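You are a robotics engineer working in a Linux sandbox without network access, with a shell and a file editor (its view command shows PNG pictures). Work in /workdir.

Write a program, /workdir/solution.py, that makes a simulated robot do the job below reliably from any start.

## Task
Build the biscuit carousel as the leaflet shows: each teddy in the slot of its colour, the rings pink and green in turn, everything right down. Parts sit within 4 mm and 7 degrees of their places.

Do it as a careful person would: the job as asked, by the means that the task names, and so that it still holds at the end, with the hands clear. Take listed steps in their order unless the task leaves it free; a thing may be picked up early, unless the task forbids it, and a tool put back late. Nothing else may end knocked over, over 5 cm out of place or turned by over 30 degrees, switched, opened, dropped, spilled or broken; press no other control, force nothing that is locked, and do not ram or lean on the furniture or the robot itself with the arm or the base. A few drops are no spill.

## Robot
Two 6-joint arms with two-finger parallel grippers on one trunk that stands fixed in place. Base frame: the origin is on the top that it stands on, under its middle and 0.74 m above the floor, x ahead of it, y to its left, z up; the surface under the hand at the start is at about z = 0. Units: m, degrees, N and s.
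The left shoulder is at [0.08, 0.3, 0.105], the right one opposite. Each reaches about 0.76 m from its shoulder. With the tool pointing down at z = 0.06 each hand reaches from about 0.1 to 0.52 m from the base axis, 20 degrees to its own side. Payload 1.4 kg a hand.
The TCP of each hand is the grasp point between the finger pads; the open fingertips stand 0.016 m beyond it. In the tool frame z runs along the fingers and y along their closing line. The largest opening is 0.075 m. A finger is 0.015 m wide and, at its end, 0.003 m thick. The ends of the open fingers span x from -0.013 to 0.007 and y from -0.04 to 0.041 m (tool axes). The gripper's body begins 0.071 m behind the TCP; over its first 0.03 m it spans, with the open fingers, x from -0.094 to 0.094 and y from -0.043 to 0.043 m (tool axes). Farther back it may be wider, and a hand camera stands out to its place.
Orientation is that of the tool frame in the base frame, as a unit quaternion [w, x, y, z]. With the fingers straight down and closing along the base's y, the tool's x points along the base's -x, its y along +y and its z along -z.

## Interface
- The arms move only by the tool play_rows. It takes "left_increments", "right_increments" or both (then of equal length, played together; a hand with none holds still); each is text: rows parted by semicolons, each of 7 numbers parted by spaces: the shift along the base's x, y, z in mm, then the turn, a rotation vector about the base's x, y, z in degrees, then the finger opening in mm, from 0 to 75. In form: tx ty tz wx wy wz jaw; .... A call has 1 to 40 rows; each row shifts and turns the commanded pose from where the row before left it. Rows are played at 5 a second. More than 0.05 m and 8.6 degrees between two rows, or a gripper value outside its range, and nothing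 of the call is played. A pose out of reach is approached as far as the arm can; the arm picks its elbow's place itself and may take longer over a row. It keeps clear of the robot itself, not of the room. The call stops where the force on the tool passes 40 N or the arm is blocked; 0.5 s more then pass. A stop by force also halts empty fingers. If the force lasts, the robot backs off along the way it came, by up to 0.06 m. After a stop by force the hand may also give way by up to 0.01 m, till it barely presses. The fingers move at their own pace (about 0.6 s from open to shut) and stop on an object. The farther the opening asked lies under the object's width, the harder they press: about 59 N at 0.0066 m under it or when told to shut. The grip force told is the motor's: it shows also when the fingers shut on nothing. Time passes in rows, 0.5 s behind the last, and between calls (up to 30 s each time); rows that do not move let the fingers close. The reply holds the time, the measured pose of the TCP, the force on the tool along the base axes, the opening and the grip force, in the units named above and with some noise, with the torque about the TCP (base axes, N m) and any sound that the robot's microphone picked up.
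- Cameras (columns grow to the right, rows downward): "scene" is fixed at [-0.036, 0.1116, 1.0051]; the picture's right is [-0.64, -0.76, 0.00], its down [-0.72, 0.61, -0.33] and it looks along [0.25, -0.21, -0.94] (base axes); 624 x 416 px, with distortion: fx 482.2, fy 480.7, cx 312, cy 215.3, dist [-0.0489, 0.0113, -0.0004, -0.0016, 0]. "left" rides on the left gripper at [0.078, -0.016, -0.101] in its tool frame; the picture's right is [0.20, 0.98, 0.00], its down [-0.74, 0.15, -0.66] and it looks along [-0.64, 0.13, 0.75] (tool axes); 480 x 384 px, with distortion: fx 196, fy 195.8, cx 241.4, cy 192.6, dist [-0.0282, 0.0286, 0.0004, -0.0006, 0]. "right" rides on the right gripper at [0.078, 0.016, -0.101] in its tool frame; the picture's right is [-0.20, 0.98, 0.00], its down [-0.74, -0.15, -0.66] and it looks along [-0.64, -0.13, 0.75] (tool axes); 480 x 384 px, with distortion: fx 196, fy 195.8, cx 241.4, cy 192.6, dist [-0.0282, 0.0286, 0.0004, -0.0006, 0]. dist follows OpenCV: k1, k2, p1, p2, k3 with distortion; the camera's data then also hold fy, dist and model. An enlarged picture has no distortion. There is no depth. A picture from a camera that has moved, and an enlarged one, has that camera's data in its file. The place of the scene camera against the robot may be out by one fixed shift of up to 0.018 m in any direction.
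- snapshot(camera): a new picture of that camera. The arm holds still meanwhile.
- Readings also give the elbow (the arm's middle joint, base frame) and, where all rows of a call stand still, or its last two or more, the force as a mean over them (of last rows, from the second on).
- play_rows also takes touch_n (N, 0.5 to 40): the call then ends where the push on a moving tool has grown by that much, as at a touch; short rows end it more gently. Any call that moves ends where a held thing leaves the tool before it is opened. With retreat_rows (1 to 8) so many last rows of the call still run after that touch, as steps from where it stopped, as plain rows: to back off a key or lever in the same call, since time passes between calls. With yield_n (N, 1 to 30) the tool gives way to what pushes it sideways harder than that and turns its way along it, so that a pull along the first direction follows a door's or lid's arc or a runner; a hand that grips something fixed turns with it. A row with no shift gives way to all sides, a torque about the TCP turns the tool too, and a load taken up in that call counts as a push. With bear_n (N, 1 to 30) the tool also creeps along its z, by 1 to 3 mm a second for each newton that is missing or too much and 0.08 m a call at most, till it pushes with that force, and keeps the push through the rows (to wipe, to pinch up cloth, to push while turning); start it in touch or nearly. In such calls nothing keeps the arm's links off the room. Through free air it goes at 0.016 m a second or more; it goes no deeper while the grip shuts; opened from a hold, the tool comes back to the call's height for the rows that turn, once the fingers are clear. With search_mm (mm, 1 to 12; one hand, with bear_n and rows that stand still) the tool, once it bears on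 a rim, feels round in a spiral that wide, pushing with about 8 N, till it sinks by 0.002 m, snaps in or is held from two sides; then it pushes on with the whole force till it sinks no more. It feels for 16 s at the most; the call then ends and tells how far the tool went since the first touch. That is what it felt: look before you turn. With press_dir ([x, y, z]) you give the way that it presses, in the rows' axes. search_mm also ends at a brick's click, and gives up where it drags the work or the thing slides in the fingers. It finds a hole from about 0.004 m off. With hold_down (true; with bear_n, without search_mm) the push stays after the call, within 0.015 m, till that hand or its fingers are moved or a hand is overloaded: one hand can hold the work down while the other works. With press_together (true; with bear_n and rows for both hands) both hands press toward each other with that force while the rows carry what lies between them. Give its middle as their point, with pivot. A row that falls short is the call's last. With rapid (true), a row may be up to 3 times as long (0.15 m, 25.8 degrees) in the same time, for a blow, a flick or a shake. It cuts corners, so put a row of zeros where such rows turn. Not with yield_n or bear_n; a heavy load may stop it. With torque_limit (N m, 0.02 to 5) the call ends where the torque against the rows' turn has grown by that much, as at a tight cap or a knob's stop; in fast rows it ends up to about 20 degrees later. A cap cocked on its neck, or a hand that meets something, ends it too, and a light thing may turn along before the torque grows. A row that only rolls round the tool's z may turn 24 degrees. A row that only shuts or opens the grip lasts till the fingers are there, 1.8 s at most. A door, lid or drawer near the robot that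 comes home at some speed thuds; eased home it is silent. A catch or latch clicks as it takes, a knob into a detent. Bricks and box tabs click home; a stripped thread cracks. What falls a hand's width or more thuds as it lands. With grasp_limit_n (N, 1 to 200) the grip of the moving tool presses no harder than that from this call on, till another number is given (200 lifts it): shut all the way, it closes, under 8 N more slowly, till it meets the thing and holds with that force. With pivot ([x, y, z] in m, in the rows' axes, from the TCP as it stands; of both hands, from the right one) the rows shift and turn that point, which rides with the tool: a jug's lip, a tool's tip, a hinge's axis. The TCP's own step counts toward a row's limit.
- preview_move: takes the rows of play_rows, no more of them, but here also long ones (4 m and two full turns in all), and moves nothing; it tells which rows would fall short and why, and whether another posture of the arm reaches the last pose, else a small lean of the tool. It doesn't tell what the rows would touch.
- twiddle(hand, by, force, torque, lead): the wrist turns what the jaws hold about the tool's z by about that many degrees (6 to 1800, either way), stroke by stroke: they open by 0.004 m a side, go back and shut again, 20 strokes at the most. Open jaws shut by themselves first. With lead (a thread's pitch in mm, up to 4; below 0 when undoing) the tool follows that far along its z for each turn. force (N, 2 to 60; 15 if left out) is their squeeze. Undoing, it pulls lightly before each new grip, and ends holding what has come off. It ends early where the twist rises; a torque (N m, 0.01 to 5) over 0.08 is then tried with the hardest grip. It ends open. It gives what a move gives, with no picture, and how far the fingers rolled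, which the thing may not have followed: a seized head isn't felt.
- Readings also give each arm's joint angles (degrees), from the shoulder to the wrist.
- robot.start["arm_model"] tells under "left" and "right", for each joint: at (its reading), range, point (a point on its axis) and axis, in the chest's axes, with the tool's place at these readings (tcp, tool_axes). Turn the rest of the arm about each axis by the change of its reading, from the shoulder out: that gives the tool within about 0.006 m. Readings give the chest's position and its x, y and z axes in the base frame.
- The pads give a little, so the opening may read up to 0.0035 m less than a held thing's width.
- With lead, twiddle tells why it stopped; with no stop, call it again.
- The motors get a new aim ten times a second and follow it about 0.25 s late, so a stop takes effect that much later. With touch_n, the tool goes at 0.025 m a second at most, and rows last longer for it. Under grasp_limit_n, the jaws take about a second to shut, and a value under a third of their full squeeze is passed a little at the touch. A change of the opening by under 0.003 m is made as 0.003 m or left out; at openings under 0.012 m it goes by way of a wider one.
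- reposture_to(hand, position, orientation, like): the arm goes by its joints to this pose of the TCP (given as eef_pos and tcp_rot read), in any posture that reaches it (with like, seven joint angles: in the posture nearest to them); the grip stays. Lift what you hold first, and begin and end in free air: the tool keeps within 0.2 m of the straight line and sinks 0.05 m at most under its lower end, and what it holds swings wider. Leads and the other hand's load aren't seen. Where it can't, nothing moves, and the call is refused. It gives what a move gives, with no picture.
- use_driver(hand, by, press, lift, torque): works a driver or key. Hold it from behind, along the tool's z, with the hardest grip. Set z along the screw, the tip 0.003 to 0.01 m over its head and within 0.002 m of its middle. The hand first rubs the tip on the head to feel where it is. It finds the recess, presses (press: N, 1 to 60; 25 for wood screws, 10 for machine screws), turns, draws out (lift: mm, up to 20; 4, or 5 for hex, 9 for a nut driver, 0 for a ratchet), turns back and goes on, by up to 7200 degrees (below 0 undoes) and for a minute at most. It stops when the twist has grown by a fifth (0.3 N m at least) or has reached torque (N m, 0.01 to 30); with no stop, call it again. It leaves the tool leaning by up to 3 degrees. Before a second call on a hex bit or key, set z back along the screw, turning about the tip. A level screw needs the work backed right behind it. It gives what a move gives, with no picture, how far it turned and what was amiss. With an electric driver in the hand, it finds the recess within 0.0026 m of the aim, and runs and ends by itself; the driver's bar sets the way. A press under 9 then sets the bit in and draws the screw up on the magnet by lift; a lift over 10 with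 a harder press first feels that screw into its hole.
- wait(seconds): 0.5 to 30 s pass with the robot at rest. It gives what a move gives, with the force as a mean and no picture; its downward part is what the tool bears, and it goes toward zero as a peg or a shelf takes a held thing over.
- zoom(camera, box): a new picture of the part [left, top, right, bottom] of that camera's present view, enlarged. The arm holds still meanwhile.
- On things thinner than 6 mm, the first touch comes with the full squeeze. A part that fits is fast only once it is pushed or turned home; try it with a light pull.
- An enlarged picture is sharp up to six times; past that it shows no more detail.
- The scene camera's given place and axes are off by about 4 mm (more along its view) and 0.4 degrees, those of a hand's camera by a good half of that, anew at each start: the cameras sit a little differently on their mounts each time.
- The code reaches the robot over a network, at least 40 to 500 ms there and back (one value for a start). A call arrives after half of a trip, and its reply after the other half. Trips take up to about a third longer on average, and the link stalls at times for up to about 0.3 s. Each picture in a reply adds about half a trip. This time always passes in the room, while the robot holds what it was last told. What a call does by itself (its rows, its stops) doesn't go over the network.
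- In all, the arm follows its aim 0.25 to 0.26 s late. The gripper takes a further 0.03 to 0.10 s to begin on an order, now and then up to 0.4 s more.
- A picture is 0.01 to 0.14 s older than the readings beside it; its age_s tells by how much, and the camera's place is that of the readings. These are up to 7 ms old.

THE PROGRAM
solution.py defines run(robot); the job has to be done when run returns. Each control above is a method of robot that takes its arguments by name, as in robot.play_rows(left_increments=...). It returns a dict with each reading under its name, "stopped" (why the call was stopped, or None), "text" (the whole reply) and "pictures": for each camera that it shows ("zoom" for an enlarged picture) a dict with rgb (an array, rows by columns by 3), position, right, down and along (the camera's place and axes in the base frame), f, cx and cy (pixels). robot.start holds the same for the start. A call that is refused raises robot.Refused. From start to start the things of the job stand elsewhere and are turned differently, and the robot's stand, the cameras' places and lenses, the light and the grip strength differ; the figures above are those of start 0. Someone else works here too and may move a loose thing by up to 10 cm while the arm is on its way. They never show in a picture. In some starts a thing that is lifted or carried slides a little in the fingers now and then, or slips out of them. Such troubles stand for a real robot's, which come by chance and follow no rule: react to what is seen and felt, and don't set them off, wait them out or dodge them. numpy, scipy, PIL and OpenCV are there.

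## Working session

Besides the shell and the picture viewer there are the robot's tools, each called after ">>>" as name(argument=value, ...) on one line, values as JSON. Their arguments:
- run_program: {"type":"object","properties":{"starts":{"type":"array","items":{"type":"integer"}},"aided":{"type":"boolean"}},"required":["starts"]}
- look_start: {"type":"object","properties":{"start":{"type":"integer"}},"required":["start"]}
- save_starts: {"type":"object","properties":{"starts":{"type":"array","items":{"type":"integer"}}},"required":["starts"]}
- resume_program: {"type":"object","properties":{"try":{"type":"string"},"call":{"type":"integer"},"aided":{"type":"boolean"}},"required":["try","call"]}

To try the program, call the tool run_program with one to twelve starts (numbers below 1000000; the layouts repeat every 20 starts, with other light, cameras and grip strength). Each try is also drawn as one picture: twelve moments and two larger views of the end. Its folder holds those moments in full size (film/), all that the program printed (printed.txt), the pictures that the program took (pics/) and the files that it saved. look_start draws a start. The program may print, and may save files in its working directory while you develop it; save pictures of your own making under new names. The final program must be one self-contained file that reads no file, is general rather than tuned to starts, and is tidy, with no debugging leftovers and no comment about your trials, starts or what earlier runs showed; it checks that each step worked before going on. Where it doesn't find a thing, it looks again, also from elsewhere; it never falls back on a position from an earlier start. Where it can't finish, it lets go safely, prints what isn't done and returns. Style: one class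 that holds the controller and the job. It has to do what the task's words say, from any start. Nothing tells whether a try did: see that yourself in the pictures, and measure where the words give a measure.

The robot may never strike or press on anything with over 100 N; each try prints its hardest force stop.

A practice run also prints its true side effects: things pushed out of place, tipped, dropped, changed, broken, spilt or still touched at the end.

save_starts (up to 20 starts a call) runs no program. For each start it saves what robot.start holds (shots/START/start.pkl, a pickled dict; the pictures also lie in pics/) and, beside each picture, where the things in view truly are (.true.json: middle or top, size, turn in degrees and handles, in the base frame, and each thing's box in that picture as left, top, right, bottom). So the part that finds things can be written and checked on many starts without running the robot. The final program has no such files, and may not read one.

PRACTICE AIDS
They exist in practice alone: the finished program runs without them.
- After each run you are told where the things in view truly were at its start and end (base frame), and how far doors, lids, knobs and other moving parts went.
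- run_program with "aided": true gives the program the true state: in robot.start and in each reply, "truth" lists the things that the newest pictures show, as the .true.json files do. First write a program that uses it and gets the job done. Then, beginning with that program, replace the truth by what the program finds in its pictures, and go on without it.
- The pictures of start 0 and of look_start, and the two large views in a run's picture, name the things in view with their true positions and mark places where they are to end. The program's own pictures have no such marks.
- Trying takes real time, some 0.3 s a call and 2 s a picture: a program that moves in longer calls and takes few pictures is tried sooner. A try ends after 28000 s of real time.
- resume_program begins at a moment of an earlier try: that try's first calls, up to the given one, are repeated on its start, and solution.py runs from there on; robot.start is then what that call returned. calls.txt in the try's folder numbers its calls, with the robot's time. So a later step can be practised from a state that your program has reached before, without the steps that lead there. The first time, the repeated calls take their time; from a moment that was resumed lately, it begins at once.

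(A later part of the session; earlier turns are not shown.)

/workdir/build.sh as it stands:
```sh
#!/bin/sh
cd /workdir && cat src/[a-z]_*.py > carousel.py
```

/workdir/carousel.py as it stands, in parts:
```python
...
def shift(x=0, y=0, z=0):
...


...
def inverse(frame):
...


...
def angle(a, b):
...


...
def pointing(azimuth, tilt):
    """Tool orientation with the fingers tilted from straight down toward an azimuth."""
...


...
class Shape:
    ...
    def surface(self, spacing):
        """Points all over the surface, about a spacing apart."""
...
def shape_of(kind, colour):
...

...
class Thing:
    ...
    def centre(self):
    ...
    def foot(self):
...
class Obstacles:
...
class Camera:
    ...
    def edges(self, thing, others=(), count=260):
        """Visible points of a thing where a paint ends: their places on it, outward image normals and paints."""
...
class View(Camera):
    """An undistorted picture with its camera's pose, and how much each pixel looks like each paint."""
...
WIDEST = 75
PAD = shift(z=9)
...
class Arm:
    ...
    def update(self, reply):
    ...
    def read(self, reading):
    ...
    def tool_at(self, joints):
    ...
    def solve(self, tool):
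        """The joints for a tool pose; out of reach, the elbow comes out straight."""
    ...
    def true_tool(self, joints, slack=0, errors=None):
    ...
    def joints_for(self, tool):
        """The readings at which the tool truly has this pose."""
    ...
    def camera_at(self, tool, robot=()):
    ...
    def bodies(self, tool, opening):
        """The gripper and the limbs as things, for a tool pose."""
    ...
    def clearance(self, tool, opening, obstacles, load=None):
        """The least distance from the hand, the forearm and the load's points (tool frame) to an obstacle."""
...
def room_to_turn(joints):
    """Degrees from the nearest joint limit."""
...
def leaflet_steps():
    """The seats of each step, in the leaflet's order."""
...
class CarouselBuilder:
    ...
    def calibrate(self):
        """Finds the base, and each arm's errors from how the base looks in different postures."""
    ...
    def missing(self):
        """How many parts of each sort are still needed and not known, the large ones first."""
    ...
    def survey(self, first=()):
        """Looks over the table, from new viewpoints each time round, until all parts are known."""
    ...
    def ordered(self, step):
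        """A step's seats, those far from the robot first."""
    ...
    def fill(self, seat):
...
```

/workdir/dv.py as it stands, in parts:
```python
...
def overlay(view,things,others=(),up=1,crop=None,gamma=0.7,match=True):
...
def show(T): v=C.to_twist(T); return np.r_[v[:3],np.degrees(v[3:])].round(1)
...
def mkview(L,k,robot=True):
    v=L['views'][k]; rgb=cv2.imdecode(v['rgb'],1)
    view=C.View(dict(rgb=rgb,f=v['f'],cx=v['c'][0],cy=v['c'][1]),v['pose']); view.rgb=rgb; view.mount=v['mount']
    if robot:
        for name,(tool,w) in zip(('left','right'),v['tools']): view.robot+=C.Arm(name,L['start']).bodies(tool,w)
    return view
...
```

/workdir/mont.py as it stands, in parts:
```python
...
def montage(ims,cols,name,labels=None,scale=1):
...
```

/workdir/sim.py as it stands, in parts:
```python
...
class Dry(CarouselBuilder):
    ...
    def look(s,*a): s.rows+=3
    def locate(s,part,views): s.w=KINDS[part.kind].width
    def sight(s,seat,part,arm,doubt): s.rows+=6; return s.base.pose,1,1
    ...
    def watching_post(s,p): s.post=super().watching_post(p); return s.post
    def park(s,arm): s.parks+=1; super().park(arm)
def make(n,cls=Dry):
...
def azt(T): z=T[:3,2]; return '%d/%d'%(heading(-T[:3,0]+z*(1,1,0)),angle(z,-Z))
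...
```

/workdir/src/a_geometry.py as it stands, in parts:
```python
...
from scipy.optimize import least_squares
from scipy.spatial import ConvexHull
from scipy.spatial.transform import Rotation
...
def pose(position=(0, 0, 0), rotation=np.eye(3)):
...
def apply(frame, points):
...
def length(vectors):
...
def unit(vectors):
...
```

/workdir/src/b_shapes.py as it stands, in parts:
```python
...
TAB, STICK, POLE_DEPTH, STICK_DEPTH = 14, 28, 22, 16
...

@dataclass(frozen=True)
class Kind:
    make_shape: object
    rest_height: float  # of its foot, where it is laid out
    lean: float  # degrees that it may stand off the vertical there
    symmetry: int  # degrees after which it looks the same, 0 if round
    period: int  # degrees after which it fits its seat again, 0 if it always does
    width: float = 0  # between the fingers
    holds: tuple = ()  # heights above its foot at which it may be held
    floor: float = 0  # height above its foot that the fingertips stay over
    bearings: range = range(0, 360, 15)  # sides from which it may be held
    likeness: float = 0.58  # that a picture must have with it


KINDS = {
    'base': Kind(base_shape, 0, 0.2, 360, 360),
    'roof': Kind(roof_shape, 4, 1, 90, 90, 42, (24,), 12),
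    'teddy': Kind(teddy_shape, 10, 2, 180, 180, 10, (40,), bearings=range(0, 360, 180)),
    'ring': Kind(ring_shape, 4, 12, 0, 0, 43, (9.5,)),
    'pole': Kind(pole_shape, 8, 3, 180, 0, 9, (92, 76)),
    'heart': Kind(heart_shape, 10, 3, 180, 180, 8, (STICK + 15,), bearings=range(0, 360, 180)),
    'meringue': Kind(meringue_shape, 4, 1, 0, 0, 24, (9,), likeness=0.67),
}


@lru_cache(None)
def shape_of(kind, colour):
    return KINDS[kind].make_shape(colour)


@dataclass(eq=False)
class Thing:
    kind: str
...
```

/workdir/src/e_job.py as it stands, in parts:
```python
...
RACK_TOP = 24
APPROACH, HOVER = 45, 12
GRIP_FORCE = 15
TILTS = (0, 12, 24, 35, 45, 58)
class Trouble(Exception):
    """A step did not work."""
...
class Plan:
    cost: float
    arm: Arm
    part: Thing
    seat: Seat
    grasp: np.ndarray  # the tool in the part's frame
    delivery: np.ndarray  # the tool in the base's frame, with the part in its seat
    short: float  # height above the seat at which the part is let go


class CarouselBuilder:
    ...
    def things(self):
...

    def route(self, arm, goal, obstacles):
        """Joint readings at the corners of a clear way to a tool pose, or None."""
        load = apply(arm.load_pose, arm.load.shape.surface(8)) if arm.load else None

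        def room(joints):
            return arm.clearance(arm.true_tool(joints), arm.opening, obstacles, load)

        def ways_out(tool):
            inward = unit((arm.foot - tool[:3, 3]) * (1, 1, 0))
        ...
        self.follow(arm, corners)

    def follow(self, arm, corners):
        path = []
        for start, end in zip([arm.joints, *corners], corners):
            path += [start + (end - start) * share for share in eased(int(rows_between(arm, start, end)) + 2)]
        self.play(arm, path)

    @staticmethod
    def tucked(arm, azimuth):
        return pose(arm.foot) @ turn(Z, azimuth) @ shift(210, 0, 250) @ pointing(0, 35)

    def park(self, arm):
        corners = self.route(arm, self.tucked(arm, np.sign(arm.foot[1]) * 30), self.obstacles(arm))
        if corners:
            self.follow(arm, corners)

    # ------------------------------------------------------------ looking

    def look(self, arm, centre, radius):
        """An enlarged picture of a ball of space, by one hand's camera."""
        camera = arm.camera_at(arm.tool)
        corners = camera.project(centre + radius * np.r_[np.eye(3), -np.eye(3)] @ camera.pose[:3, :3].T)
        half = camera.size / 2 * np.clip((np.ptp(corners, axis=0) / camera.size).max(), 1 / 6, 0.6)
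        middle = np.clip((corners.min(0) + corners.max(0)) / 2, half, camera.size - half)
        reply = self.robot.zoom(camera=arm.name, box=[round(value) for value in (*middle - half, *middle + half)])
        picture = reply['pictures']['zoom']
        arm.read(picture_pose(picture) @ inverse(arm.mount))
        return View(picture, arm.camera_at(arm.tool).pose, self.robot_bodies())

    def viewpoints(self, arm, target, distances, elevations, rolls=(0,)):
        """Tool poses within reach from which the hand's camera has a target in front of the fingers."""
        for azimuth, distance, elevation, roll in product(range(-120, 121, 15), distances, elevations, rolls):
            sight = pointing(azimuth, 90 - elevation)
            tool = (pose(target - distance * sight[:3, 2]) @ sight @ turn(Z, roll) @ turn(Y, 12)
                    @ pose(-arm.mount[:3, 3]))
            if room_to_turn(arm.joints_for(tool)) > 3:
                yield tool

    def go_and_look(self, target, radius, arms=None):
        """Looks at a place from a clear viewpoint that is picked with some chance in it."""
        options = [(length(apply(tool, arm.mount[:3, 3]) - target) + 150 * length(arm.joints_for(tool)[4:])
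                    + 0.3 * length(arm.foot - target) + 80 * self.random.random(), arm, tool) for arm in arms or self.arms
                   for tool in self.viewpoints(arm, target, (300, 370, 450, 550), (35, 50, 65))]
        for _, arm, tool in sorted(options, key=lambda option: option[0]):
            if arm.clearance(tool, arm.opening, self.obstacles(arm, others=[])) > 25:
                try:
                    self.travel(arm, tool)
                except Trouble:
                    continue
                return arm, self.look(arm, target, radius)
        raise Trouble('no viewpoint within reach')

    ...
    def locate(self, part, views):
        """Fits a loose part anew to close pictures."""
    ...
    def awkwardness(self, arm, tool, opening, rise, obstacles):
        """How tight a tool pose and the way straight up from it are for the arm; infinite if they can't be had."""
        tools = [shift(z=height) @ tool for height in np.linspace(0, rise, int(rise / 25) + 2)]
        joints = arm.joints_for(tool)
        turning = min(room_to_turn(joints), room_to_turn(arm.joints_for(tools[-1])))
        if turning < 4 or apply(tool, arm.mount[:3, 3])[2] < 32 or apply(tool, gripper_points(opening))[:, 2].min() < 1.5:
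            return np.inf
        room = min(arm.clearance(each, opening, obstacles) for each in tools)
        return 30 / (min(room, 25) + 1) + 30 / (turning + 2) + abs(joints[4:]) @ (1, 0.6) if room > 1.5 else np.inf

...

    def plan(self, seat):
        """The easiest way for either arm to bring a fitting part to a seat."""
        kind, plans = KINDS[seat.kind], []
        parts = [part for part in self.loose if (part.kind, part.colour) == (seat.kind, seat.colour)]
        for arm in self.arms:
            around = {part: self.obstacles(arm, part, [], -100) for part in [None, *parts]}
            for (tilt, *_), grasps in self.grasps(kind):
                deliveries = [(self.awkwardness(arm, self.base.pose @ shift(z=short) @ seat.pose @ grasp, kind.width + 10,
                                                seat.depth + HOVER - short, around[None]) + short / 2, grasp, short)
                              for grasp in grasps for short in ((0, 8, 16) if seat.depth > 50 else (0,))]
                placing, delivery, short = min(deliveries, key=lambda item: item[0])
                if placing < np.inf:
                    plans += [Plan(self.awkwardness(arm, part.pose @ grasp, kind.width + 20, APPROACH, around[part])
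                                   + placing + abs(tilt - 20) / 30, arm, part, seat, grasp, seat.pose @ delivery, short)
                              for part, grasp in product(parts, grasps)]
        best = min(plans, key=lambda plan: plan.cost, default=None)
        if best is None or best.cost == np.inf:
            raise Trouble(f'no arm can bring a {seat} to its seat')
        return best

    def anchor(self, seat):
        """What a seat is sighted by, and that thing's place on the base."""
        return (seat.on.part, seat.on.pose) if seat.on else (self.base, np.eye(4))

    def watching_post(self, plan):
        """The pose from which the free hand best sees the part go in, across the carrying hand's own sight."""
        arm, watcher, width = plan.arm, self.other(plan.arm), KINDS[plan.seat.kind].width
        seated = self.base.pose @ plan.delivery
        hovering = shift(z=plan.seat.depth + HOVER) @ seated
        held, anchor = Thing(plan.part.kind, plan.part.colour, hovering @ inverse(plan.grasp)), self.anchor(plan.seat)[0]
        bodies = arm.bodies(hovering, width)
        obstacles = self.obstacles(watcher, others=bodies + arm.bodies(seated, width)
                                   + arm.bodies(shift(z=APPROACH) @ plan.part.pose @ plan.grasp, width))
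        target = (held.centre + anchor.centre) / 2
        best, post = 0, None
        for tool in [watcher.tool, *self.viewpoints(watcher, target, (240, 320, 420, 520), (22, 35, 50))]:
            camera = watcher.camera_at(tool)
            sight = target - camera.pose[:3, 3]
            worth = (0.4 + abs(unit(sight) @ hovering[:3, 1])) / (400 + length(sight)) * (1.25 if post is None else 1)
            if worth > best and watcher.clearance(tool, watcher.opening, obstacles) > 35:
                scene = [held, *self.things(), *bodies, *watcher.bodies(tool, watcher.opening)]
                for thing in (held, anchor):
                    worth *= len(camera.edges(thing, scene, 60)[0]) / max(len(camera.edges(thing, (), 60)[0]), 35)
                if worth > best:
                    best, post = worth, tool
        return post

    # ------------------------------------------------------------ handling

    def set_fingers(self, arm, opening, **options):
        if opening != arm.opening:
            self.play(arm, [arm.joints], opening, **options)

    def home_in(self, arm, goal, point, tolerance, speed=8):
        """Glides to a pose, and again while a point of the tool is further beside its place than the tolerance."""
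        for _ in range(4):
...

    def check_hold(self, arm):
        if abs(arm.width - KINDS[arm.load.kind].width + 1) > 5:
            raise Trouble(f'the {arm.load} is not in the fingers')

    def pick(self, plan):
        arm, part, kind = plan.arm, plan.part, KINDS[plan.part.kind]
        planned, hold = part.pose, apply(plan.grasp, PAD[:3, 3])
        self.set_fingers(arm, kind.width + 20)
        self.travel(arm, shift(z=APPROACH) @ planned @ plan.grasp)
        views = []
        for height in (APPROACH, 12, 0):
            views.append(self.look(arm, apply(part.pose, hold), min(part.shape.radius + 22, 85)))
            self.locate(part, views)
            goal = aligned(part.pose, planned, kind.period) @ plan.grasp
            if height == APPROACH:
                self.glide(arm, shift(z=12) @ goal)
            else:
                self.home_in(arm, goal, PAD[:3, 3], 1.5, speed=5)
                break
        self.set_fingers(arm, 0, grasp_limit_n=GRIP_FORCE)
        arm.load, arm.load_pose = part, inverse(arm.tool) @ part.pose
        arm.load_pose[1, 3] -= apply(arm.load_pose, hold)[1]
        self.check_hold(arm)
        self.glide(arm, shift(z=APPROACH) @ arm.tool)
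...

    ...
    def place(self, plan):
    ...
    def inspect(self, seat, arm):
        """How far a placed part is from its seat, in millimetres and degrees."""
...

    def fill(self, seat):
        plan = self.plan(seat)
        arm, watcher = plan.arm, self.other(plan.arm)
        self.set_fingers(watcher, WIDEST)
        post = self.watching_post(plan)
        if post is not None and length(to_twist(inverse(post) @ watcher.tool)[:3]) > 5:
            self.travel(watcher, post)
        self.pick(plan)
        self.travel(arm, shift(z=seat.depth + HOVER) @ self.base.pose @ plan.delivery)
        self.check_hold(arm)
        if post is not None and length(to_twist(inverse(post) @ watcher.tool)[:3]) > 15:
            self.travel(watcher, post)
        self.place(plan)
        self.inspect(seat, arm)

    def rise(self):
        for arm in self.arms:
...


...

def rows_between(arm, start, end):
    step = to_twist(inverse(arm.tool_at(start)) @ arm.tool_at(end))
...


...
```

```bash
cd /workdir && python3 - <<'E'
s=open('src/e_job.py').read()
a=s.index('    def route(self'); b=s.index('    def follow(self')
s=s[:a]+'''    def route(self, arm, goal):
        """Joint readings at the corners of a clear way to a tool pose, or None."""
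        obstacles = self.obstacles(arm, floor=15)
        load = apply(arm.load_pose, arm.load.shape.surface(8)) if arm.load else None

        def room(joints):
            return arm.clearance(arm.true_tool(joints), arm.opening, obstacles, load)

        def is_clear(a, b):
            """Near the two ends, a leg may be as tight as they are."""
            count = int(rows_between(arm, nodes[a], nodes[b]) * 2.5) + 1
            first, final = (min(rooms[end] - 1.5, MARGIN) for end in (a, b))
            return all(room(nodes[a] + (nodes[b] - nodes[a]) * k / count) > min(MARGIN, first + 2 * k, final + 2 * (count - k))
                       for k in self.random.permutation(np.arange(1, count)))

        def offer(stations):
            for joints in stations:
                if room_to_turn(joints) > 1 and room(joints) > min(MARGIN, min(rooms[:2]) + 5):
                    nodes.append(joints)
                    rooms.append(room(joints))

        nodes = [arm.joints, arm.joints_for(goal)]
        rooms, known = [room(joints) for joints in nodes], {}
        for tool, joints in zip((arm.tool, goal), nodes[:2]):
            inward = unit((arm.foot - tool[:3, 3]) * (1, 1, 0))
            offer(arm.joints_for(pose(back * inward + up * Z) @ tool)
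                  for up, back in ((25, 0), (55, 0), (100, 0), (40, 40), (100, 50), (150, 120)))
            offer([arm.joints_for(self.tucked(arm, np.degrees(joints[0])))])
        for _ in range(4):
            tools = np.array([arm.tool_at(joints)[:3, 3] for joints in nodes])
            costs = 40 + length(tools - tools[:, None]) + 60 * length(np.array(nodes) - np.array(nodes)[:, None])
            while way := cheapest_way(costs, [leg for leg, clear in known.items() if not clear]):
                for leg in zip(way, way[1:]):
                    if leg not in known:
                        known[leg] = known[leg[::-1]] = is_clear(*leg)
                    if not known[leg]:
                        break
                else:
                    return [nodes[k] for k in way[1:]]
            ends = np.array(nodes)[self.random.integers(len(nodes), size=(2, 30))]
            offer(ends[0] + (ends[1] - ends[0]) * self.random.random((30, 1)) + self.random.normal(0, 0.2, (30, 6)))
        return None

    def travel(self, arm, goal):
        """Takes the tool to a pose by a clear way; the other arm makes room if it has to."""
        other = self.other(arm)
        taken = arm.clearance(goal, arm.opening, Obstacles(other.bodies(other.tool, other.width))) < MARGIN
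        corners = None if taken else self.route(arm, goal)
        if corners is None and not other.load and self.park(other):
            corners = self.route(arm, goal)
        if corners is None:
            raise Trouble(f'there is no clear way for the {arm.name} arm')
        self.follow(arm, corners)

'''+s[b:]
s=s.replace('''        corners = self.route(arm, self.tucked(arm, np.sign(arm.foot[1]) * 30), self.obstacles(arm))
        if corners:
            self.follow(arm, corners)
''','''        corners = self.route(arm, self.tucked(arm, np.sign(arm.foot[1]) * 30))
        if corners:
            self.follow(arm, corners)
        return bool(corners)
''')
s=s.replace("APPROACH, HOVER = 45, 12","APPROACH, HOVER, MARGIN = 45, 12, 14")
s=s.replace('''def rows_between(''','''def cheapest_way(costs, blocked):
    """The nodes from node 0 to node 1 that cost least without the blocked legs; empty if there is no way."""
    for leg in blocked:
        costs[leg] = 0
    previous, way = dijkstra(costs, indices=1, return_predecessors=True)[1], [0]
    while way[-1] > 1 or len(way) == 1:
        way.append(previous[way[-1]])
    return way if way[-1] == 1 else []


def rows_between(''')
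s=s.replace("(240, 320, 420, 520), (22, 35, 50)","(290, 370, 460, 560), (22, 35, 50)").replace("/ (400 + length(sight))","/ (900 + length(sight))")
s=s.replace("        return 30 / (min(room, 25) + 1) + 30 / (turning + 2) + abs(joints[4:]) @ (1, 0.6) if room > 1.5 else np.inf","""        strain = abs(joints[4:]) @ (1, 0.6) + (length(tool[:3, 3] - arm.foot) / 450) ** 2
        return 30 / (min(room, 25) + 1) + 30 / (turning + 2) + strain if room > 1.5 else np.inf""")
open('src/e_job.py','w').write(s)
s=open('src/a_geometry.py').read()
s=s.replace("from scipy.spatial import ConvexHull","from scipy.sparse.csgraph import dijkstra\nfrom scipy.spatial import ConvexHull")
open('src/a_geometry.py','w').write(s)
E
./build.sh; export OMP_NUM_THREADS=1 OPENBLAS_NUM_THREADS=1; (python3 sim.py "range(0,20,2)" > o1.txt 2>&1 & python3 sim.py "range(1,20,2)" > o2.txt 2>&1; wait); cat o1.txt o2.txt | sort -n
```

```text
0 rL:14(45+8) rR:9(24) rR:11(34) rR:11(45) rL:11(34) tR:12(34) [green teddy there is no clear way for the left arm] tL:12(45) tL:11(45) pR:8(45) pL:7(34) pL:7(34) pL:6(34) rR:7(24) mR:15(24) mR:15(24) mR:15(24) [pale meringue there is no clear way for the left arm] hL:10(45) | sim 613s cpu 37s parks 2
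1 rR:12(45+8) rL:11(34) rR:11(34) [green ring there is no clear way for the right arm] rL:11(34) tR:13(24) tR:11(45) tL:15(45) [pink teddy there is no clear way for the right arm] pL:7(34) pR:8(45) pL:7(34) pL:7(34) rR:7(24) mR:15(24) mR:15(24) mR:15(24) [pale meringue there is no clear way for the left arm] hL:11(45) | sim 567s cpu 37s parks 3
2 rR:13(24) rR:10(24) rR:9(24) rR:10(24) [pink ring there is no clear way for the right arm] tR:13(24) tR:13(24) tR:10(24) [pink teddy there is no clear way for the left arm] pR:7(34) pR:8(34) pR:7(34) pR:8(45) rR:7(24) mR:13(24) mR:14(24) mR:14(24) mR:14(24) [pink heart no arm can bring a pink heart to its seat] | sim 540s cpu 27s parks 2
3 rR:13(45+8) rR:9(24) rR:10(24) rL:12(24) rL:11(24) tL:13(24) tR:11(24) tL:12(45) [pink teddy there is no clear way for the right arm] pL:8(34) pL:6(34) [red pole there is no clear way for the left arm] pL:7(34) rR:7(24) [pale meringue there is no clear way for the left arm] mR:15(24) mR:14(24) mR:15(24) hL:10(45) | sim 584s cpu 33s parks 3
4 rR:12(45+8) rL:10(24) rL:11(24) rL:11(34) rR:11(45) tL:13(24) tR:13(34) tL:13(11) tL:13(24) pL:7(34) pL:7(34) pL:7(34) pL:6(34) rR:7(24) mL:15(45) mR:15(24) mR:14(24) [pale meringue there is no clear way for the left arm] hL:11(45) | sim 611s cpu 33s parks 1
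5 rL:14(24) rR:10(34) rL:10(24) rL:10(24) rL:12(24) tL:13(24) tL:12(11) tL:12(24) tL:13(24) pL:7(34) pL:7(34) pL:6(34) pL:6(34) rR:7(24) mR:15(24) [pale meringue there is no clear way for the left arm] mL:15(45)! mR:14(24) hL:11(45) | sim 597s cpu 35s parks 1
6 rR:13(45+8) rR:9(34) rL:10(24) rL:11(34) rL:10(24) tL:14(24) tL:12(11) tR:12(45) tL:13(24) pL:7(34) pL:7(34) pL:6(34) pL:7(34) rR:7(24) mR:15(24) [pale meringue there is no clear way for the left arm] mR:15(24) [pale meringue there is no clear way for the left arm] hL:11(45) | sim 574s cpu 35s parks 2
7 rR:13(45+8) rR:9(24) rL:10(34) rR:10(24) rL:11(34) tR:13(24) tR:12(34) [green teddy there is no clear way for the left arm] [pink teddy there is no clear way for the left arm] pL:7(34) pR:7(34) pL:7(34) [red pole there is no clear way for the left arm] rR:7(24) mR:14(24) mR:15(24) mR:15(24) [pale meringue there is no clear way for the left arm] hL:10(45) | sim 572s cpu 32s parks 4
8 rR:13(45+8) rL:10(24) rL:10(24) rL:11(24) rL:10(24) tL:12(11) tL:12(24) tL:11(11) tL:12(24) pL:7(34) pL:6(34) pL:6(34) pL:6(34) rR:8(34) mL:14(34) [pale meringue there is no clear way for the right arm] mR:15(24) mL:14(45) hL:11(45) | sim 614s cpu 34s parks 1
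9 rR:13(24) rL:11(45) rR:10(24) rL:12(34) [pink ring there is no clear way for the right arm] tR:12(24) tR:10(24) tR:13(45) [pink teddy there is no clear way for the left arm] pR:7(34) pL:7(34) pR:8(34) pL:6(34) rR:7(24) mR:14(24) mR:14(24) mR:15(11) mR:15(24) hL:10(45) | sim 621s cpu 31s parks 2
10 rR:12(45+8) rL:11(34) rL:10(24) rR:11(45) rL:11(34) tL:15(34) tR:13(45) tL:13(24) tL:11(45) pL:8(34) pL:7(34) pL:7(34) pL:6(34) rR:7(24) mL:15(45) mR:15(24) mR:15(24) [pale meringue there is no clear way for the left arm] hL:11(45) | sim 624s cpu 34s parks 1
11 rR:13(45+8) rL:11(34) rR:9(24) rL:11(34) rR:11(34) tL:13(34) tL:12(24) tR:12(34) tL:12(24) pL:7(34) pR:8(45) pL:7(34) pL:7(34) rR:7(24) mR:14(24) mR:15(24) mR:15(24) [pale meringue there is no clear way for the left arm] hR:11(45) | sim 632s cpu 34s parks 1
12 rR:13(45+8) rR:11(34)! [pink ring there is no clear way for the right arm] rR:11(24) rR:10(34) tL:13(45) tR:12(24) tR:13(45) [pink teddy there is no clear way for the left arm] pL:7(34) pR:7(45) pL:6(34) pL:7(34) rR:7(24) mR:15(24) mL:15(45) mR:16(24) [pale meringue there is no clear way for the left arm] hL:10(45) | sim 595s cpu 38s parks 3
13 rR:13(45+8) rL:11(34) rR:10(24) [green ring there is no clear way for the right arm] rL:11(34) tL:13(34) tL:12(45) tR:11(24) [pink teddy there is no clear way for the left arm] pL:7(34) pR:7(45) pL:6(34) pL:7(34) rR:7(24) mR:15(24) [pale meringue there is no clear way for the left arm] mR:15(24) [pale meringue there is no clear way for the left arm] hL:10(45) | sim 580s cpu 39s parks 4
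14 rR:12(45+8) rR:10(34) rL:10(24) rL:10(24) rL:11(24) tL:13(24) tR:12(45) tL:13(11) tL:12(24) pL:7(34) pL:7(34) pL:7(34) pL:6(34) rR:7(24) mL:15(45) mR:15(24) mR:14(24) mR:15(24) hL:11(45) | sim 632s cpu 37s parks 0
15 rR:13(45+8) rR:9(34) rL:11(34) rL:11(34) rL:11(34) tR:13(34) tL:13(11) tL:14(45) [pink teddy there is no clear way for the right arm] pL:7(34) pL:8(34) pL:7(34) pL:7(34) rR:7(24) mR:15(24) mL:15(45) mR:15(24) [pale meringue there is no clear way for the left arm] hL:12(45) | sim 621s cpu 35s parks 2
16 rL:14(24) rR:10(34) rL:10(24) rL:11(24) rL:12(24) tL:13(24) tL:11(11) tL:13(24) [pink teddy there is no clear way for the right arm] pL:6(34) pL:6(34) pL:6(34) pL:6(34) rR:7(24) mR:15(24) mL:14(45) mL:14(45)! mR:15(24) hL:11(45) | sim 613s cpu 38s parks 1
17 rR:13(24) rR:9(24) rR:10(24) rR:10(34)! rR:10(24) tR:13(24) tR:14(34) tR:11(24) [pink teddy there is no clear way for the left arm] pR:8(34) pR:7(34) pR:7(34) pR:8(45) rR:7(24) mR:14(24) mR:14(24) mR:13(24) mR:13(24) [pink heart no arm can bring a pink heart to its seat] | sim 564s cpu 30s parks 1
18 rR:12(45+8) rR:9(34) rL:10(24) rL:10(24) rR:10(34) tR:12(45) tL:15(34) [yellow teddy there is no clear way for the right arm] tL:11(24) pL:7(34) pL:7(34) pL:7(34) pL:6(34) rR:7(24) mL:15(45) mR:15(24) mR:14(24) mR:15(24) hL:11(45) | sim 609s cpu 36s parks 1
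19 rR:13(24) rR:9(24) rR:9(24) [green ring there is no clear way for the right arm] rR:10(24) tR:13(24) tR:11(24) tR:11(24) [pink teddy there is no clear way for the left arm] pR:8(34) pR:7(34) pR:7(34) pR:8(45) rR:7(24) mR:13(24) mR:13(24) [pale meringue there is no clear way for the left arm] mR:13(24) [pink heart no arm can bring a pink heart to its seat] | sim 509s cpu 29s parks 3
```

```bash
cd /workdir && cat > t11.py <<'E'
from sim import *
class D2(Dry):
    def travel(s,arm,goal):
        try: super().travel(arm,goal)
        except Trouble:
            obs=s.obstacles(arm,floor=15); o=s.other(arm)
            load = apply(arm.load_pose, arm.load.shape.surface(8)) if arm.load else None
            print('fail',arm.name,arm.load,'acting',s.p.arm.name,'from',arm.tool[:3,3].round(),azt(arm.tool),'to',goal[:3,3].round(),azt(goal),'other',o.tool[:3,3].round(),o.load,[round(float(arm.clearance(T,arm.opening,ob,load))) for T in (arm.tool,goal) for ob in (obs,Obstacles(o.bodies(o.tool,o.width)))])
            raise
for n in (13,7):
  d=make(n,D2)
  for step in d.steps:
    for seat in d.ordered(step):
        try: d.fill(seat)
        except Trouble as e:
            print(seat,e)
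            for a in d.arms: a.load=None; a.read(a.tool_at(a.joints_for(d.tucked(a,0))))
            part=[p for p in d.loose if (p.kind,p.colour)==(seat.kind,seat.colour)][0]; d.loose.remove(part); seat.part=part; part.pose=d.base.pose@seat.pose
E
export OMP_NUM_THREADS=1 OPENBLAS_NUM_THREADS=1; python3 t11.py
```

```text
fail right None acting right from [ 310. -111.  178.] 43/23 to [152. 219.  63.] 105/45 other [242. 404. 250.] None [40, 361, 27, 37]
green ring there is no clear way for the right arm
fail left pink teddy acting left from [351. 131. 101.] -90/44 to [ 255. -101.   86.] -91/45 other [ 242. -404.  250.] None [31, 444, 12, 203]
pink teddy there is no clear way for the left arm
fail left None acting left from [276.  44. 258.] -60/55 to [ 204. -266.   67.] -72/45 other [ 242. -404.  250.] None [143, 327, 26, 52]
pale meringue there is no clear way for the left arm
fail left None acting right from [309.  57. 258.] -89/55 to [234.   3. 258.] -59/55 other [ 242. -404.  250.] None [141, 359, 105, 257]
pale meringue there is no clear way for the left arm
fail left green teddy acting left from [351. 203. 100.] -89/58 to [ 299. -195.   85.] 0/58 other [ 242. -404.  250.] None [31, 489, 12, 79]
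green teddy there is no clear way for the left arm
fail left pink teddy acting left from [351.  81. 101.] -90/44 to [ 249. -131.   86.] -90/45 other [ 242. -404.  250.] None [31, 400, 12, 178]
pink teddy there is no clear way for the left arm
fail left red pole acting left from [412. 108. 152.] -30/34 to [ 262. -175.  139.] -60/34 other [ 242. -404.  250.] None [29, 422, 12, 104]
red pole there is no clear way for the left arm
fail left None acting right from [308.  26. 259.] -74/55 to [229. -27. 259.] -59/55 other [ 242. -404.  250.] None [139, 322, 98, 228]
pale meringue there is no clear way for the left arm
```

```bash
cd /workdir && cat > t12.py <<'E'
from sim import *
d=make(13); a=d.arms[0]; d.park(d.arms[1]); a.read(a.tool_at(a.joints_for(pose((309,57,258))@pointing(-89,55))))
g=pose((234,3,258))@pointing(-59,55); obs=d.obstacles(a,floor=15)
q0,q1=a.joints,a.joints_for(g); print(np.degrees(q0),np.degrees(q1)); print([round(float(a.clearance(a.true_tool(q0+(q1-q0)*s),75,obs))) for s in np.linspace(0,1,11)])
print(d.route(a,g))
E
python3 t12.py; grep -n "def route" -A3 carousel.py | head; grep -c "def travel" carousel.py
```

```text
[-28.12  -5.05  88.97  60.28  45.74  45.84] [-59.94 -19.83 104.78  38.98  -0.77  -0.54]
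[142, 147, 150, 154, 159, 161, 150, 138, 126, 115, 105]
[array([-1.05, -0.35,  1.83,  0.68, -0.01, -0.01])]
854:    def route(self, arm, goal):
855-        """Joint readings at the corners of a clear way to a tool pose, or None."""
856-        obstacles = self.obstacles(arm, floor=15)
857-        load = apply(arm.load_pose, arm.load.shape.surface(8)) if arm.load else None
1
```

```bash
cd /workdir && sed -i 's/s.parks+=1; super().park(arm)/s.parks+=1; return super().park(arm)/' sim.py; export OMP_NUM_THREADS=1 OPENBLAS_NUM_THREADS=1; (python3 sim.py "range(0,20,2)" > o1.txt 2>&1 & python3 sim.py "range(1,20,2)" > o2.txt 2>&1; wait); cat o1.txt o2.txt | sort -n | grep -o -E "^[0-9]+ |\[[^]]*\]|[a-z][LR]:[0-9]+\([0-9+]*\)!|parks [0-9]+" | tr '\n' ' '
```

```text
0  tL:15(45)! mL:15(45)! parks 3 1  parks 3 2  rR:12(34)! [red pole there is no clear way for the left arm] [pink heart no arm can bring a pink heart to its seat] parks 3 3  pL:7(34)! mL:15(45)! parks 5 4  mL:15(45)! parks 1 5  mL:15(45)! parks 1 6  mL:15(45)! parks 2 7  tL:14(58)! pL:7(34)! parks 5 8  parks 1 9  rR:11(24)! parks 2 10  mL:15(45)! parks 1 11  parks 1 12  rR:11(34)! parks 3 13  parks 4 14  parks 0 15  parks 3 16  mL:14(45)! parks 1 17  rR:10(34)! [pink heart no arm can bring a pink heart to its seat] parks 2 18  parks 1 19  rR:10(24)! [pink heart no arm can bring a pink heart to its seat] parks 4 
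```

```bash
cd /workdir && python3 - <<'E'
s=open('src/b_shapes.py').read()
a=s.index('@dataclass(frozen=True)'); b=s.index('@lru_cache(None)\ndef shape_of')
s=s[:a]+'''@dataclass(frozen=True)
class Grip:
    width: float  # between the fingers
    height: float  # above the part's foot
    bearings: tuple = tuple(range(0, 360, 15))  # toward which the fingers may lean
    penalty: float = 0
    floor: float = 0  # height above the foot that the fingertips stay over


@dataclass(frozen=True)
class Kind:
    make_shape: object
    rest_height: float  # of its foot, where it is laid out
    lean: float  # degrees that it may stand off the vertical there
    symmetry: int  # degrees after which it looks the same, 0 if round
    period: int  # degrees after which it fits its seat again, 0 if it always does
    grips: tuple = ()
    likeness: float = 0.58  # that a picture must have with it


KINDS = {
    'base': Kind(base_shape, 0, 0.2, 360, 360),
    'roof': Kind(roof_shape, 4, 1, 90, 90, (Grip(42, 24, floor=12),)),
    'teddy': Kind(teddy_shape, 10, 2, 180, 180, (Grip(10, 40, (0, 180)), Grip(35, 54, (90, 270), 6))),
    'ring': Kind(ring_shape, 4, 12, 0, 0, (Grip(43, 9.5),)),
    'pole': Kind(pole_shape, 8, 3, 180, 0, (Grip(9, 92), Grip(9, 76))),
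    'heart': Kind(heart_shape, 10, 3, 180, 180, (Grip(8, STICK + 15, (0, 180)), Grip(32, STICK + 20, (90, 270), 6))),
    'meringue': Kind(meringue_shape, 4, 1, 0, 0, (Grip(24, 9),), likeness=0.67),
}


'''+s[b:]
open('src/b_shapes.py','w').write(s)
s=open('src/e_job.py').read()
s=s.replace("""    seat: Seat
    grasp: np.ndarray""","""    seat: Seat
    width: float  # between the fingers
    grasp: np.ndarray""")
a=s.index('    @staticmethod\n    def grasps'); b=s.index('    def anchor(self')
s=s[:a]+'''    @staticmethod
    def grasps(kind):
        """Tool poses in a part's frame, grouped by those that hold it alike."""
        groups = defaultdict(list)
        for grip, tilt in product(kind.grips, TILTS):
            tips = 7 * np.cos(np.radians(tilt)) + 6 * np.sin(np.radians(tilt))
            for bearing in grip.bearings:
                grasp = shift(z=max(grip.height, grip.floor + tips + 2.5)) @ pointing(bearing, tilt) @ inverse(PAD)
                groups[grip, tilt, bearing % (kind.period or 1)].append(grasp)
        return groups.items()

    def plans(self, seat):
        """Each arm's easiest way to bring a fitting part to a seat, the better one first."""
        parts = [part for part in self.loose if (part.kind, part.colour) == (seat.kind, seat.colour)]
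        best = []
        for arm in self.arms:
            around, plans = {part: self.obstacles(arm, part, [], -100) for part in [None, *parts]}, []
            for (grip, tilt, _), grasps in self.grasps(KINDS[seat.kind]):
                deliveries = [(self.awkwardness(arm, self.base.pose @ shift(z=short) @ seat.pose @ grasp, grip.width + 10,
                                                seat.depth + HOVER - short, around[None]) + short / 2, grasp, short)
                              for grasp in grasps for short in ((0, 8, 16) if seat.depth > 50 else (0,))]
                placing, delivery, short = min(deliveries, key=lambda item: item[0])
                if placing < np.inf:
                    placing += grip.penalty + abs(tilt - 20) / 30
                    plans += [Plan(self.awkwardness(arm, part.pose @ grasp, grip.width + 20, APPROACH, around[part])
                                   + placing, arm, part, seat, grip.width, grasp, seat.pose @ delivery, short)
                              for part, grasp in product(parts, grasps)]
            best += sorted(plans, key=lambda plan: plan.cost)[:1]
        return sorted((plan for plan in best if plan.cost < np.inf), key=lambda plan: plan.cost)

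'''+s[b:]
a=s.index('    def watching_post('); b=s.index('    # ------------------------------------------------------------ handling')
s=s[:a]+'''    def watching_posts(self, plan):
        """The poses from which the free hand best sees the part go in, across the carrying hand's own sight."""
        arm, watcher = plan.arm, self.other(plan.arm)
        seated = self.base.pose @ plan.delivery
        hovering = shift(z=plan.seat.depth + HOVER) @ seated
        held, anchor = Thing(plan.part.kind, plan.part.colour, hovering @ inverse(plan.grasp)), self.anchor(plan.seat)[0]
        bodies = arm.bodies(hovering, plan.width)
        obstacles = self.obstacles(watcher, others=bodies + arm.bodies(seated, plan.width)
                                   + arm.bodies(shift(z=APPROACH) @ plan.part.pose @ plan.grasp, plan.width))
        target = (held.centre + anchor.centre) / 2
        posts = [(0, None)] * 3
        for k, tool in enumerate([watcher.tool, *self.viewpoints(watcher, target, (290, 370, 460, 560), (22, 35, 50))]):
            camera = watcher.camera_at(tool)
            sight = target - camera.pose[:3, 3]
            worth = (0.4 + abs(unit(sight) @ hovering[:3, 1])) / (900 + length(sight)) * (1 if k else 1.25)
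            if worth > posts[-1][0] and watcher.clearance(tool, WIDEST, obstacles) > 30:
                scene = [held, *self.things(), *bodies, *watcher.bodies(tool, WIDEST)]
                for thing in (held, anchor):
                    worth *= len(camera.edges(thing, scene, 60)[0]) / max(len(camera.edges(thing, (), 60)[0]), 35)
                posts = sorted([*posts, (worth, tool)], key=lambda item: -item[0])[:3]
        return [tool for _, tool in posts if tool is not None]

    def take_post(self, watcher, posts):
        for post in posts:
            if length(post[:3, 3] - watcher.tool[:3, 3]) < 10 or self.try_travel(watcher, post):
                return post
        return None

'''+s[b:]
s=s.replace('''    def travel(self, arm, goal):
        """Takes the tool to a pose by a clear way; the other arm makes room if it has to."""''','''    def try_travel(self, arm, goal):
        """Takes the tool to a pose if there is a clear way; the other arm makes room if it has to."""''')
s=s.replace('''        if corners is None:
            raise Trouble(f'there is no clear way for the {arm.name} arm')
        self.follow(arm, corners)
''','''        if corners:
            self.follow(arm, corners)
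        return bool(corners)

    def travel(self, arm, goal):
        if not self.try_travel(arm, goal):
            raise Trouble(f'there is no clear way for the {arm.name} arm')
''')
s=s.replace('''            if arm.clearance(tool, arm.opening, self.obstacles(arm, others=[])) > 25:
                try:
                    self.travel(arm, tool)
                except Trouble:
                    continue
                return arm''','''            if arm.clearance(tool, arm.opening, self.obstacles(arm, others=[])) > 25 and self.try_travel(arm, tool):
                return arm''')
s=s.replace('''    def check_hold(self, arm):
        if abs(arm.width - KINDS[arm.load.kind].width + 1) > 5:
            raise Trouble(f'the {arm.load} is not in the fingers')''','''    @staticmethod
    def check_hold(plan):
        if abs(plan.arm.width - plan.width + 1) > 5:
            raise Trouble(f'the {plan.part} is not in the fingers')''').replace("self.check_hold(arm)","self.check_hold(plan)").replace("kind.width + 20","plan.width + 20").replace("kind.width + 10","plan.width + 10")
a=s.index('    def fill(self'); b=s.index('    def rise(self')
s=s[:a]+'''    def fill(self, seat):
        plans = self.plans(seat)
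        if not plans:
            raise Trouble(f'no arm can bring a {seat} to its seat')
        plan, posts = next(((plan, posts) for plan in plans if (posts := self.watching_posts(plan))), (plans[0], []))
        arm, watcher = plan.arm, self.other(plan.arm)
        post = self.take_post(watcher, posts)
        self.set_fingers(watcher, WIDEST)
        self.pick(plan)
        self.travel(arm, shift(z=seat.depth + HOVER) @ self.base.pose @ plan.delivery)
        self.check_hold(plan)
        self.take_post(watcher, posts if post is None else [post, *posts])
        self.place(plan)
        self.inspect(seat, arm)

'''+s[b:]
s=s.replace("(length(tool[:3, 3] - arm.foot) / 450) ** 2","(length(tool[:3, 3] - arm.foot) / 420) ** 3")
open('src/e_job.py','w').write(s)
s=open('sim.py').read()
s=s.replace("def locate(s,part,views): s.w=KINDS[part.kind].width","def locate(s,part,views): pass")
a=s.index('    def plan(s'); b=s.index('    def park')
s=s[:a]+'''    def pick(s,p): s.p=p; s.w=p.width; super().pick(p)
    def take_post(s,w,p): s.post=super().take_post(w,p); return s.post
'''+s[b:]
open('sim.py','w').write(s)
E
./build.sh; export OMP_NUM_THREADS=1 OPENBLAS_NUM_THREADS=1; (python3 sim.py "range(0,20,2)" > o1.txt 2>&1 & python3 sim.py "range(1,20,2)" > o2.txt 2>&1; wait); cat o1.txt o2.txt | sort -n | grep -o -E "^[0-9]+ |\[[^]]*\]|[a-z][LR]:[0-9]+\([0-9+]*\)!|[a-z][LR]:(1[6-9]|[2-9][0-9])\([0-9+]*\)|parks [0-9]+|Error.*" | tr '\n' ' '
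```

```text
0  tR:17(45) parks 0 1  tL:16(45) parks 3 2  rR:13(34)! parks 0 3  parks 2 4  mR:16(24) parks 0 5  mL:16(45) parks 0 6  mR:16(24) mR:16(24) parks 2 7  tL:14(58)! parks 4 8  parks 1 9  parks 1 10  tL:16(34) mR:16(24) mR:16(24) parks 0 11  parks 1 12  mR:16(24) mR:16(24) parks 3 13  mR:16(24) mR:16(24) parks 4 14  mR:16(24) parks 0 15  mR:16(24) mR:16(24) parks 4 16  mL:16(45) parks 2 17  parks 3 18  tL:16(34) parks 1 19  rR:11(24)! parks 2 
```

```bash
cd /workdir
cat > harness.py <<'E'
"""dev harness: logs robot calls and views"""
import pickle, time, traceback, glob, numpy as np, cv2
import carousel as C, dv
from carousel import *
from dv import show
class Logged:
    def __init__(s,robot): s.r=robot; s.start=robot.start; s.Refused=robot.Refused; s.log=[]; s.t=0; s.n=0; s.truth=None; s.last={}
    def __getattr__(s,name):
        f=getattr(s.r,name)
        def g(**kw):
            r=f(**kw); s.n+=1; s.t=r.get('time_s',s.t); s.truth=r.get('truth',s.truth)
            if name!='zoom': s.last=r
            if r.get('stopped'): print('   STOPPED',r['stopped'])
            for line in r['text'].split('\n'):
                if 'sound' in line.lower() or 'heard' in line.lower(): print('   SOUND',line[:200])
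            s.log.append(dict(name=name,kw=kw,r={k:v for k,v in r.items() if k not in('pictures','text')})); return r
        return g
def brief(ts): return [(t.kind,t.colour,t.pose.copy()) for t in ts if t.kind not in('fixture','gripper','limb')]
class Dev(C.CarouselBuilder):
    def __init__(s,robot,resume=None):
        if resume:
            st=pickle.load(open(glob.glob('/workdir/runs/%s*/state_%d.pkl'%resume)[0],'rb')); start=st.pop('start0'); s.__dict__.update(st); s.robot=Logged(robot); s.robot.n=resume[1]; s.robot.start=start
            for t in s.things():
                if t.kind!='fixture': t.shape=shape_of(t.kind,t.colour)
            for a,b in zip(s.seats,[x for y in leaflet_steps() for x in y]): a.pose,a.depth=b.pose,b.depth
        else: super().__init__(Logged(robot))
        s.views=[]; s.moves=[]; s.t0=time.time(); s.tag=''
        fit0=C.fit
        def fit(views,things,freedoms,others=(),*a,**k):
            r=fit0(views,things,freedoms,others,*a,**k); s.lastfit=(views,things,others,r); return r
        C.fit=fit
    def say(s,*a): print('[%d t%.0f]'%(s.robot.n,s.robot.t),*a,flush=True)
    def checkpoint(s):
        st={k:v for k,v in s.__dict__.items() if k not in('robot','views','moves','lastfit')}; st['start0']=s.robot.start
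        pickle.dump(st,open('state_%d.pkl'%s.robot.n,'wb')); s.say('checkpoint')
    def play(s,arm,path,opening=None,**kw):
        q0=arm.joints; l0=arm.solve(arm.command)-q0
        try: super().play(arm,path,opening,**kw)
        finally: s.moves.append(dict(n=s.robot.n,arm=arm.name,q0=q0,l0=l0,path=np.array(path),q=arm.joints,kw=kw))
    def glide(s,arm,goal,speed=8,**kw):
        a=arm.tool; super().glide(arm,goal,speed,**kw)
        if arm.load and speed<8: s.say('  glide',(goal[:3,3]-a[:3,3]).round(1),'miss',(apply(arm.tool,arm.load_pose[:3,3])-apply(goal,arm.load_pose[:3,3])).round(1),'F',s.robot.last[arm.name+'_force'])
    def look(s,arm,centre,radius):
        view=super().look(arm,centre,radius)
        view.rec=dict(n=s.robot.n,arm=arm.name,tag=s.tag,pose=view.pose,f=view.focal,c=view.middle,rgb=cv2.imencode('.png',view.rgb)[1],joints=arm.joints,slack=arm.slack,centre=centre,radius=radius,
            errors=arm.errors,tools=[(a.tool,a.width) for a in s.arms],things=brief(s.things()),racks=[(r.pose,r.shape.blocks[0]) for r in s.racks],truth=s.robot.truth)
        s.views.append(view.rec); return view
    def true(s,thing):
        T=[t for t in s.robot.truth or [] if thing.kind in t['name']]
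        if not T: return ''
        t=min(T,key=lambda t:length(np.array(t['centre'])*1000-thing.centre)); return 'TRUE %s yaw %s tilt %s'%(np.array(t['centre'])*1000,t['yaw'],t['tilt'])
    def locate(s,part,views):
        was=part.pose; s.best=0
        try: super().locate(part,views)
        finally:
            s.say(' locate v%d'%(len(s.views)-1),'like %.2f'%s.best,part.centre.round(1),'moved',show(inverse(was)@part.pose),s.true(part)); views[-1].rec['fitted']=(views[-1].pose,brief([part]))
    def settle_part(s,*a):
        r=super().settle_part(*a); s.best=max(getattr(s,'best',0),r); s.likes=getattr(s,'likes',{}); a[0].like=r; return r
    def take_stock(s,view,*a):
        n=len(s.loose); super().take_stock(view,*a); s.say('stock v%d'%(len(s.views)-1),*['%s %.2f %s;'%(p,p.like,p.foot.round()) for p in s.loose[n:]]); view.rec['fitted']=(view.pose,brief(s.loose[n:]))
    def sight(s,seat,part,arm,doubt):
        was=part.pose; r=super().sight(seat,part,arm,doubt); views,things,others,res=s.lastfit
        for v in views: v.rec['fitted']=(v.pose,brief(things))
        s.say(' sight v%d'%(len(s.views)-2),'shares %.2f/%d %.2f/%d'%(r[1],res.expected[things[0]],r[2],res.expected[things[1]]),'part',show(inverse(doubt.frame)@part.pose@inverse(was)@doubt.frame),'base',show(inverse(s.base.pose)@r[0]),s.true(part)); return r
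    def pick(s,p):
        s.say('PLAN',p.seat,p.arm.name,'cost %.0f tilt %.0f width %d short %d'%(p.cost,angle(p.grasp[:3,2],-Z),p.width,p.short)); s.tag=str(p.seat); super().pick(p); s.say(' held width %.1f force %s'%(p.arm.width,s.robot.last[p.arm.name+'_grasp_force']))
    def inspect(s,*a):
        r=super().inspect(*a); s.say(' INSPECT',np.round(r,1)); return r
    def save(s): pickle.dump(dict(start=s.robot.start,log=s.robot.log,views=s.views,moves=s.moves,errors=[a.errors for a in s.arms]),open('log.pkl','wb'))
_init=C.View.__init__
def init(self,picture,*a,**k): _init(self,picture,*a,**k); self.rgb=picture['rgb']
C.View.__init__=init
def main(robot,f,resume=None,cls=Dev):
    d=cls(robot,resume)
    try: f(d)
    except Exception: print(traceback.format_exc()[-1500:])
    finally: d.say('real %.0f s'%(time.time()-d.t0)); d.save()
E
cat >> dv.py <<'E'
def fitted(run,ks,cols=3,up=1,name='m',dots=True):
    L=load(run) if isinstance(run,str) else run; ims=[]; ks=[k for k in ks if k<len(L['views'])]
    for k in ks:
        r=L['views'][k]; v=mkview(L,k); P,T=r.get('fitted',(v.pose,[])); v.pose=P; T=[C.Thing(*t) for t in T]
        others=[o for o in (C.Thing(*t) for t in r['things']) if not any(o.kind==t.kind and C.length(o.centre-t.centre)<15 for t in T)]
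        ims.append(overlay(v,T if dots else [],others,up=up)[::-1,::-1])
    montage(ims,cols,name,['%d n%d %s'%(k,L['views'][k]['n'],L['views'][k]['arm'][0]) for k in ks])
E
sed -i "s/; view.mount=v\['mount'\]//" dv.py
cat > solution.py <<'E'
import sys; sys.path.insert(0,'/workdir')
from harness import *
def go(d):
    d.rise(); d.calibrate(); d.say('base',show(d.base.pose)); d.checkpoint(); d.survey(); d.say(d.missing()); d.checkpoint()
    for step in d.steps[:2]:
        for seat in d.ordered(step): d.fill(seat); d.checkpoint()
def run(robot): main(robot,go)
E
python3 -c "import solution"
```

```text
(no output)
```

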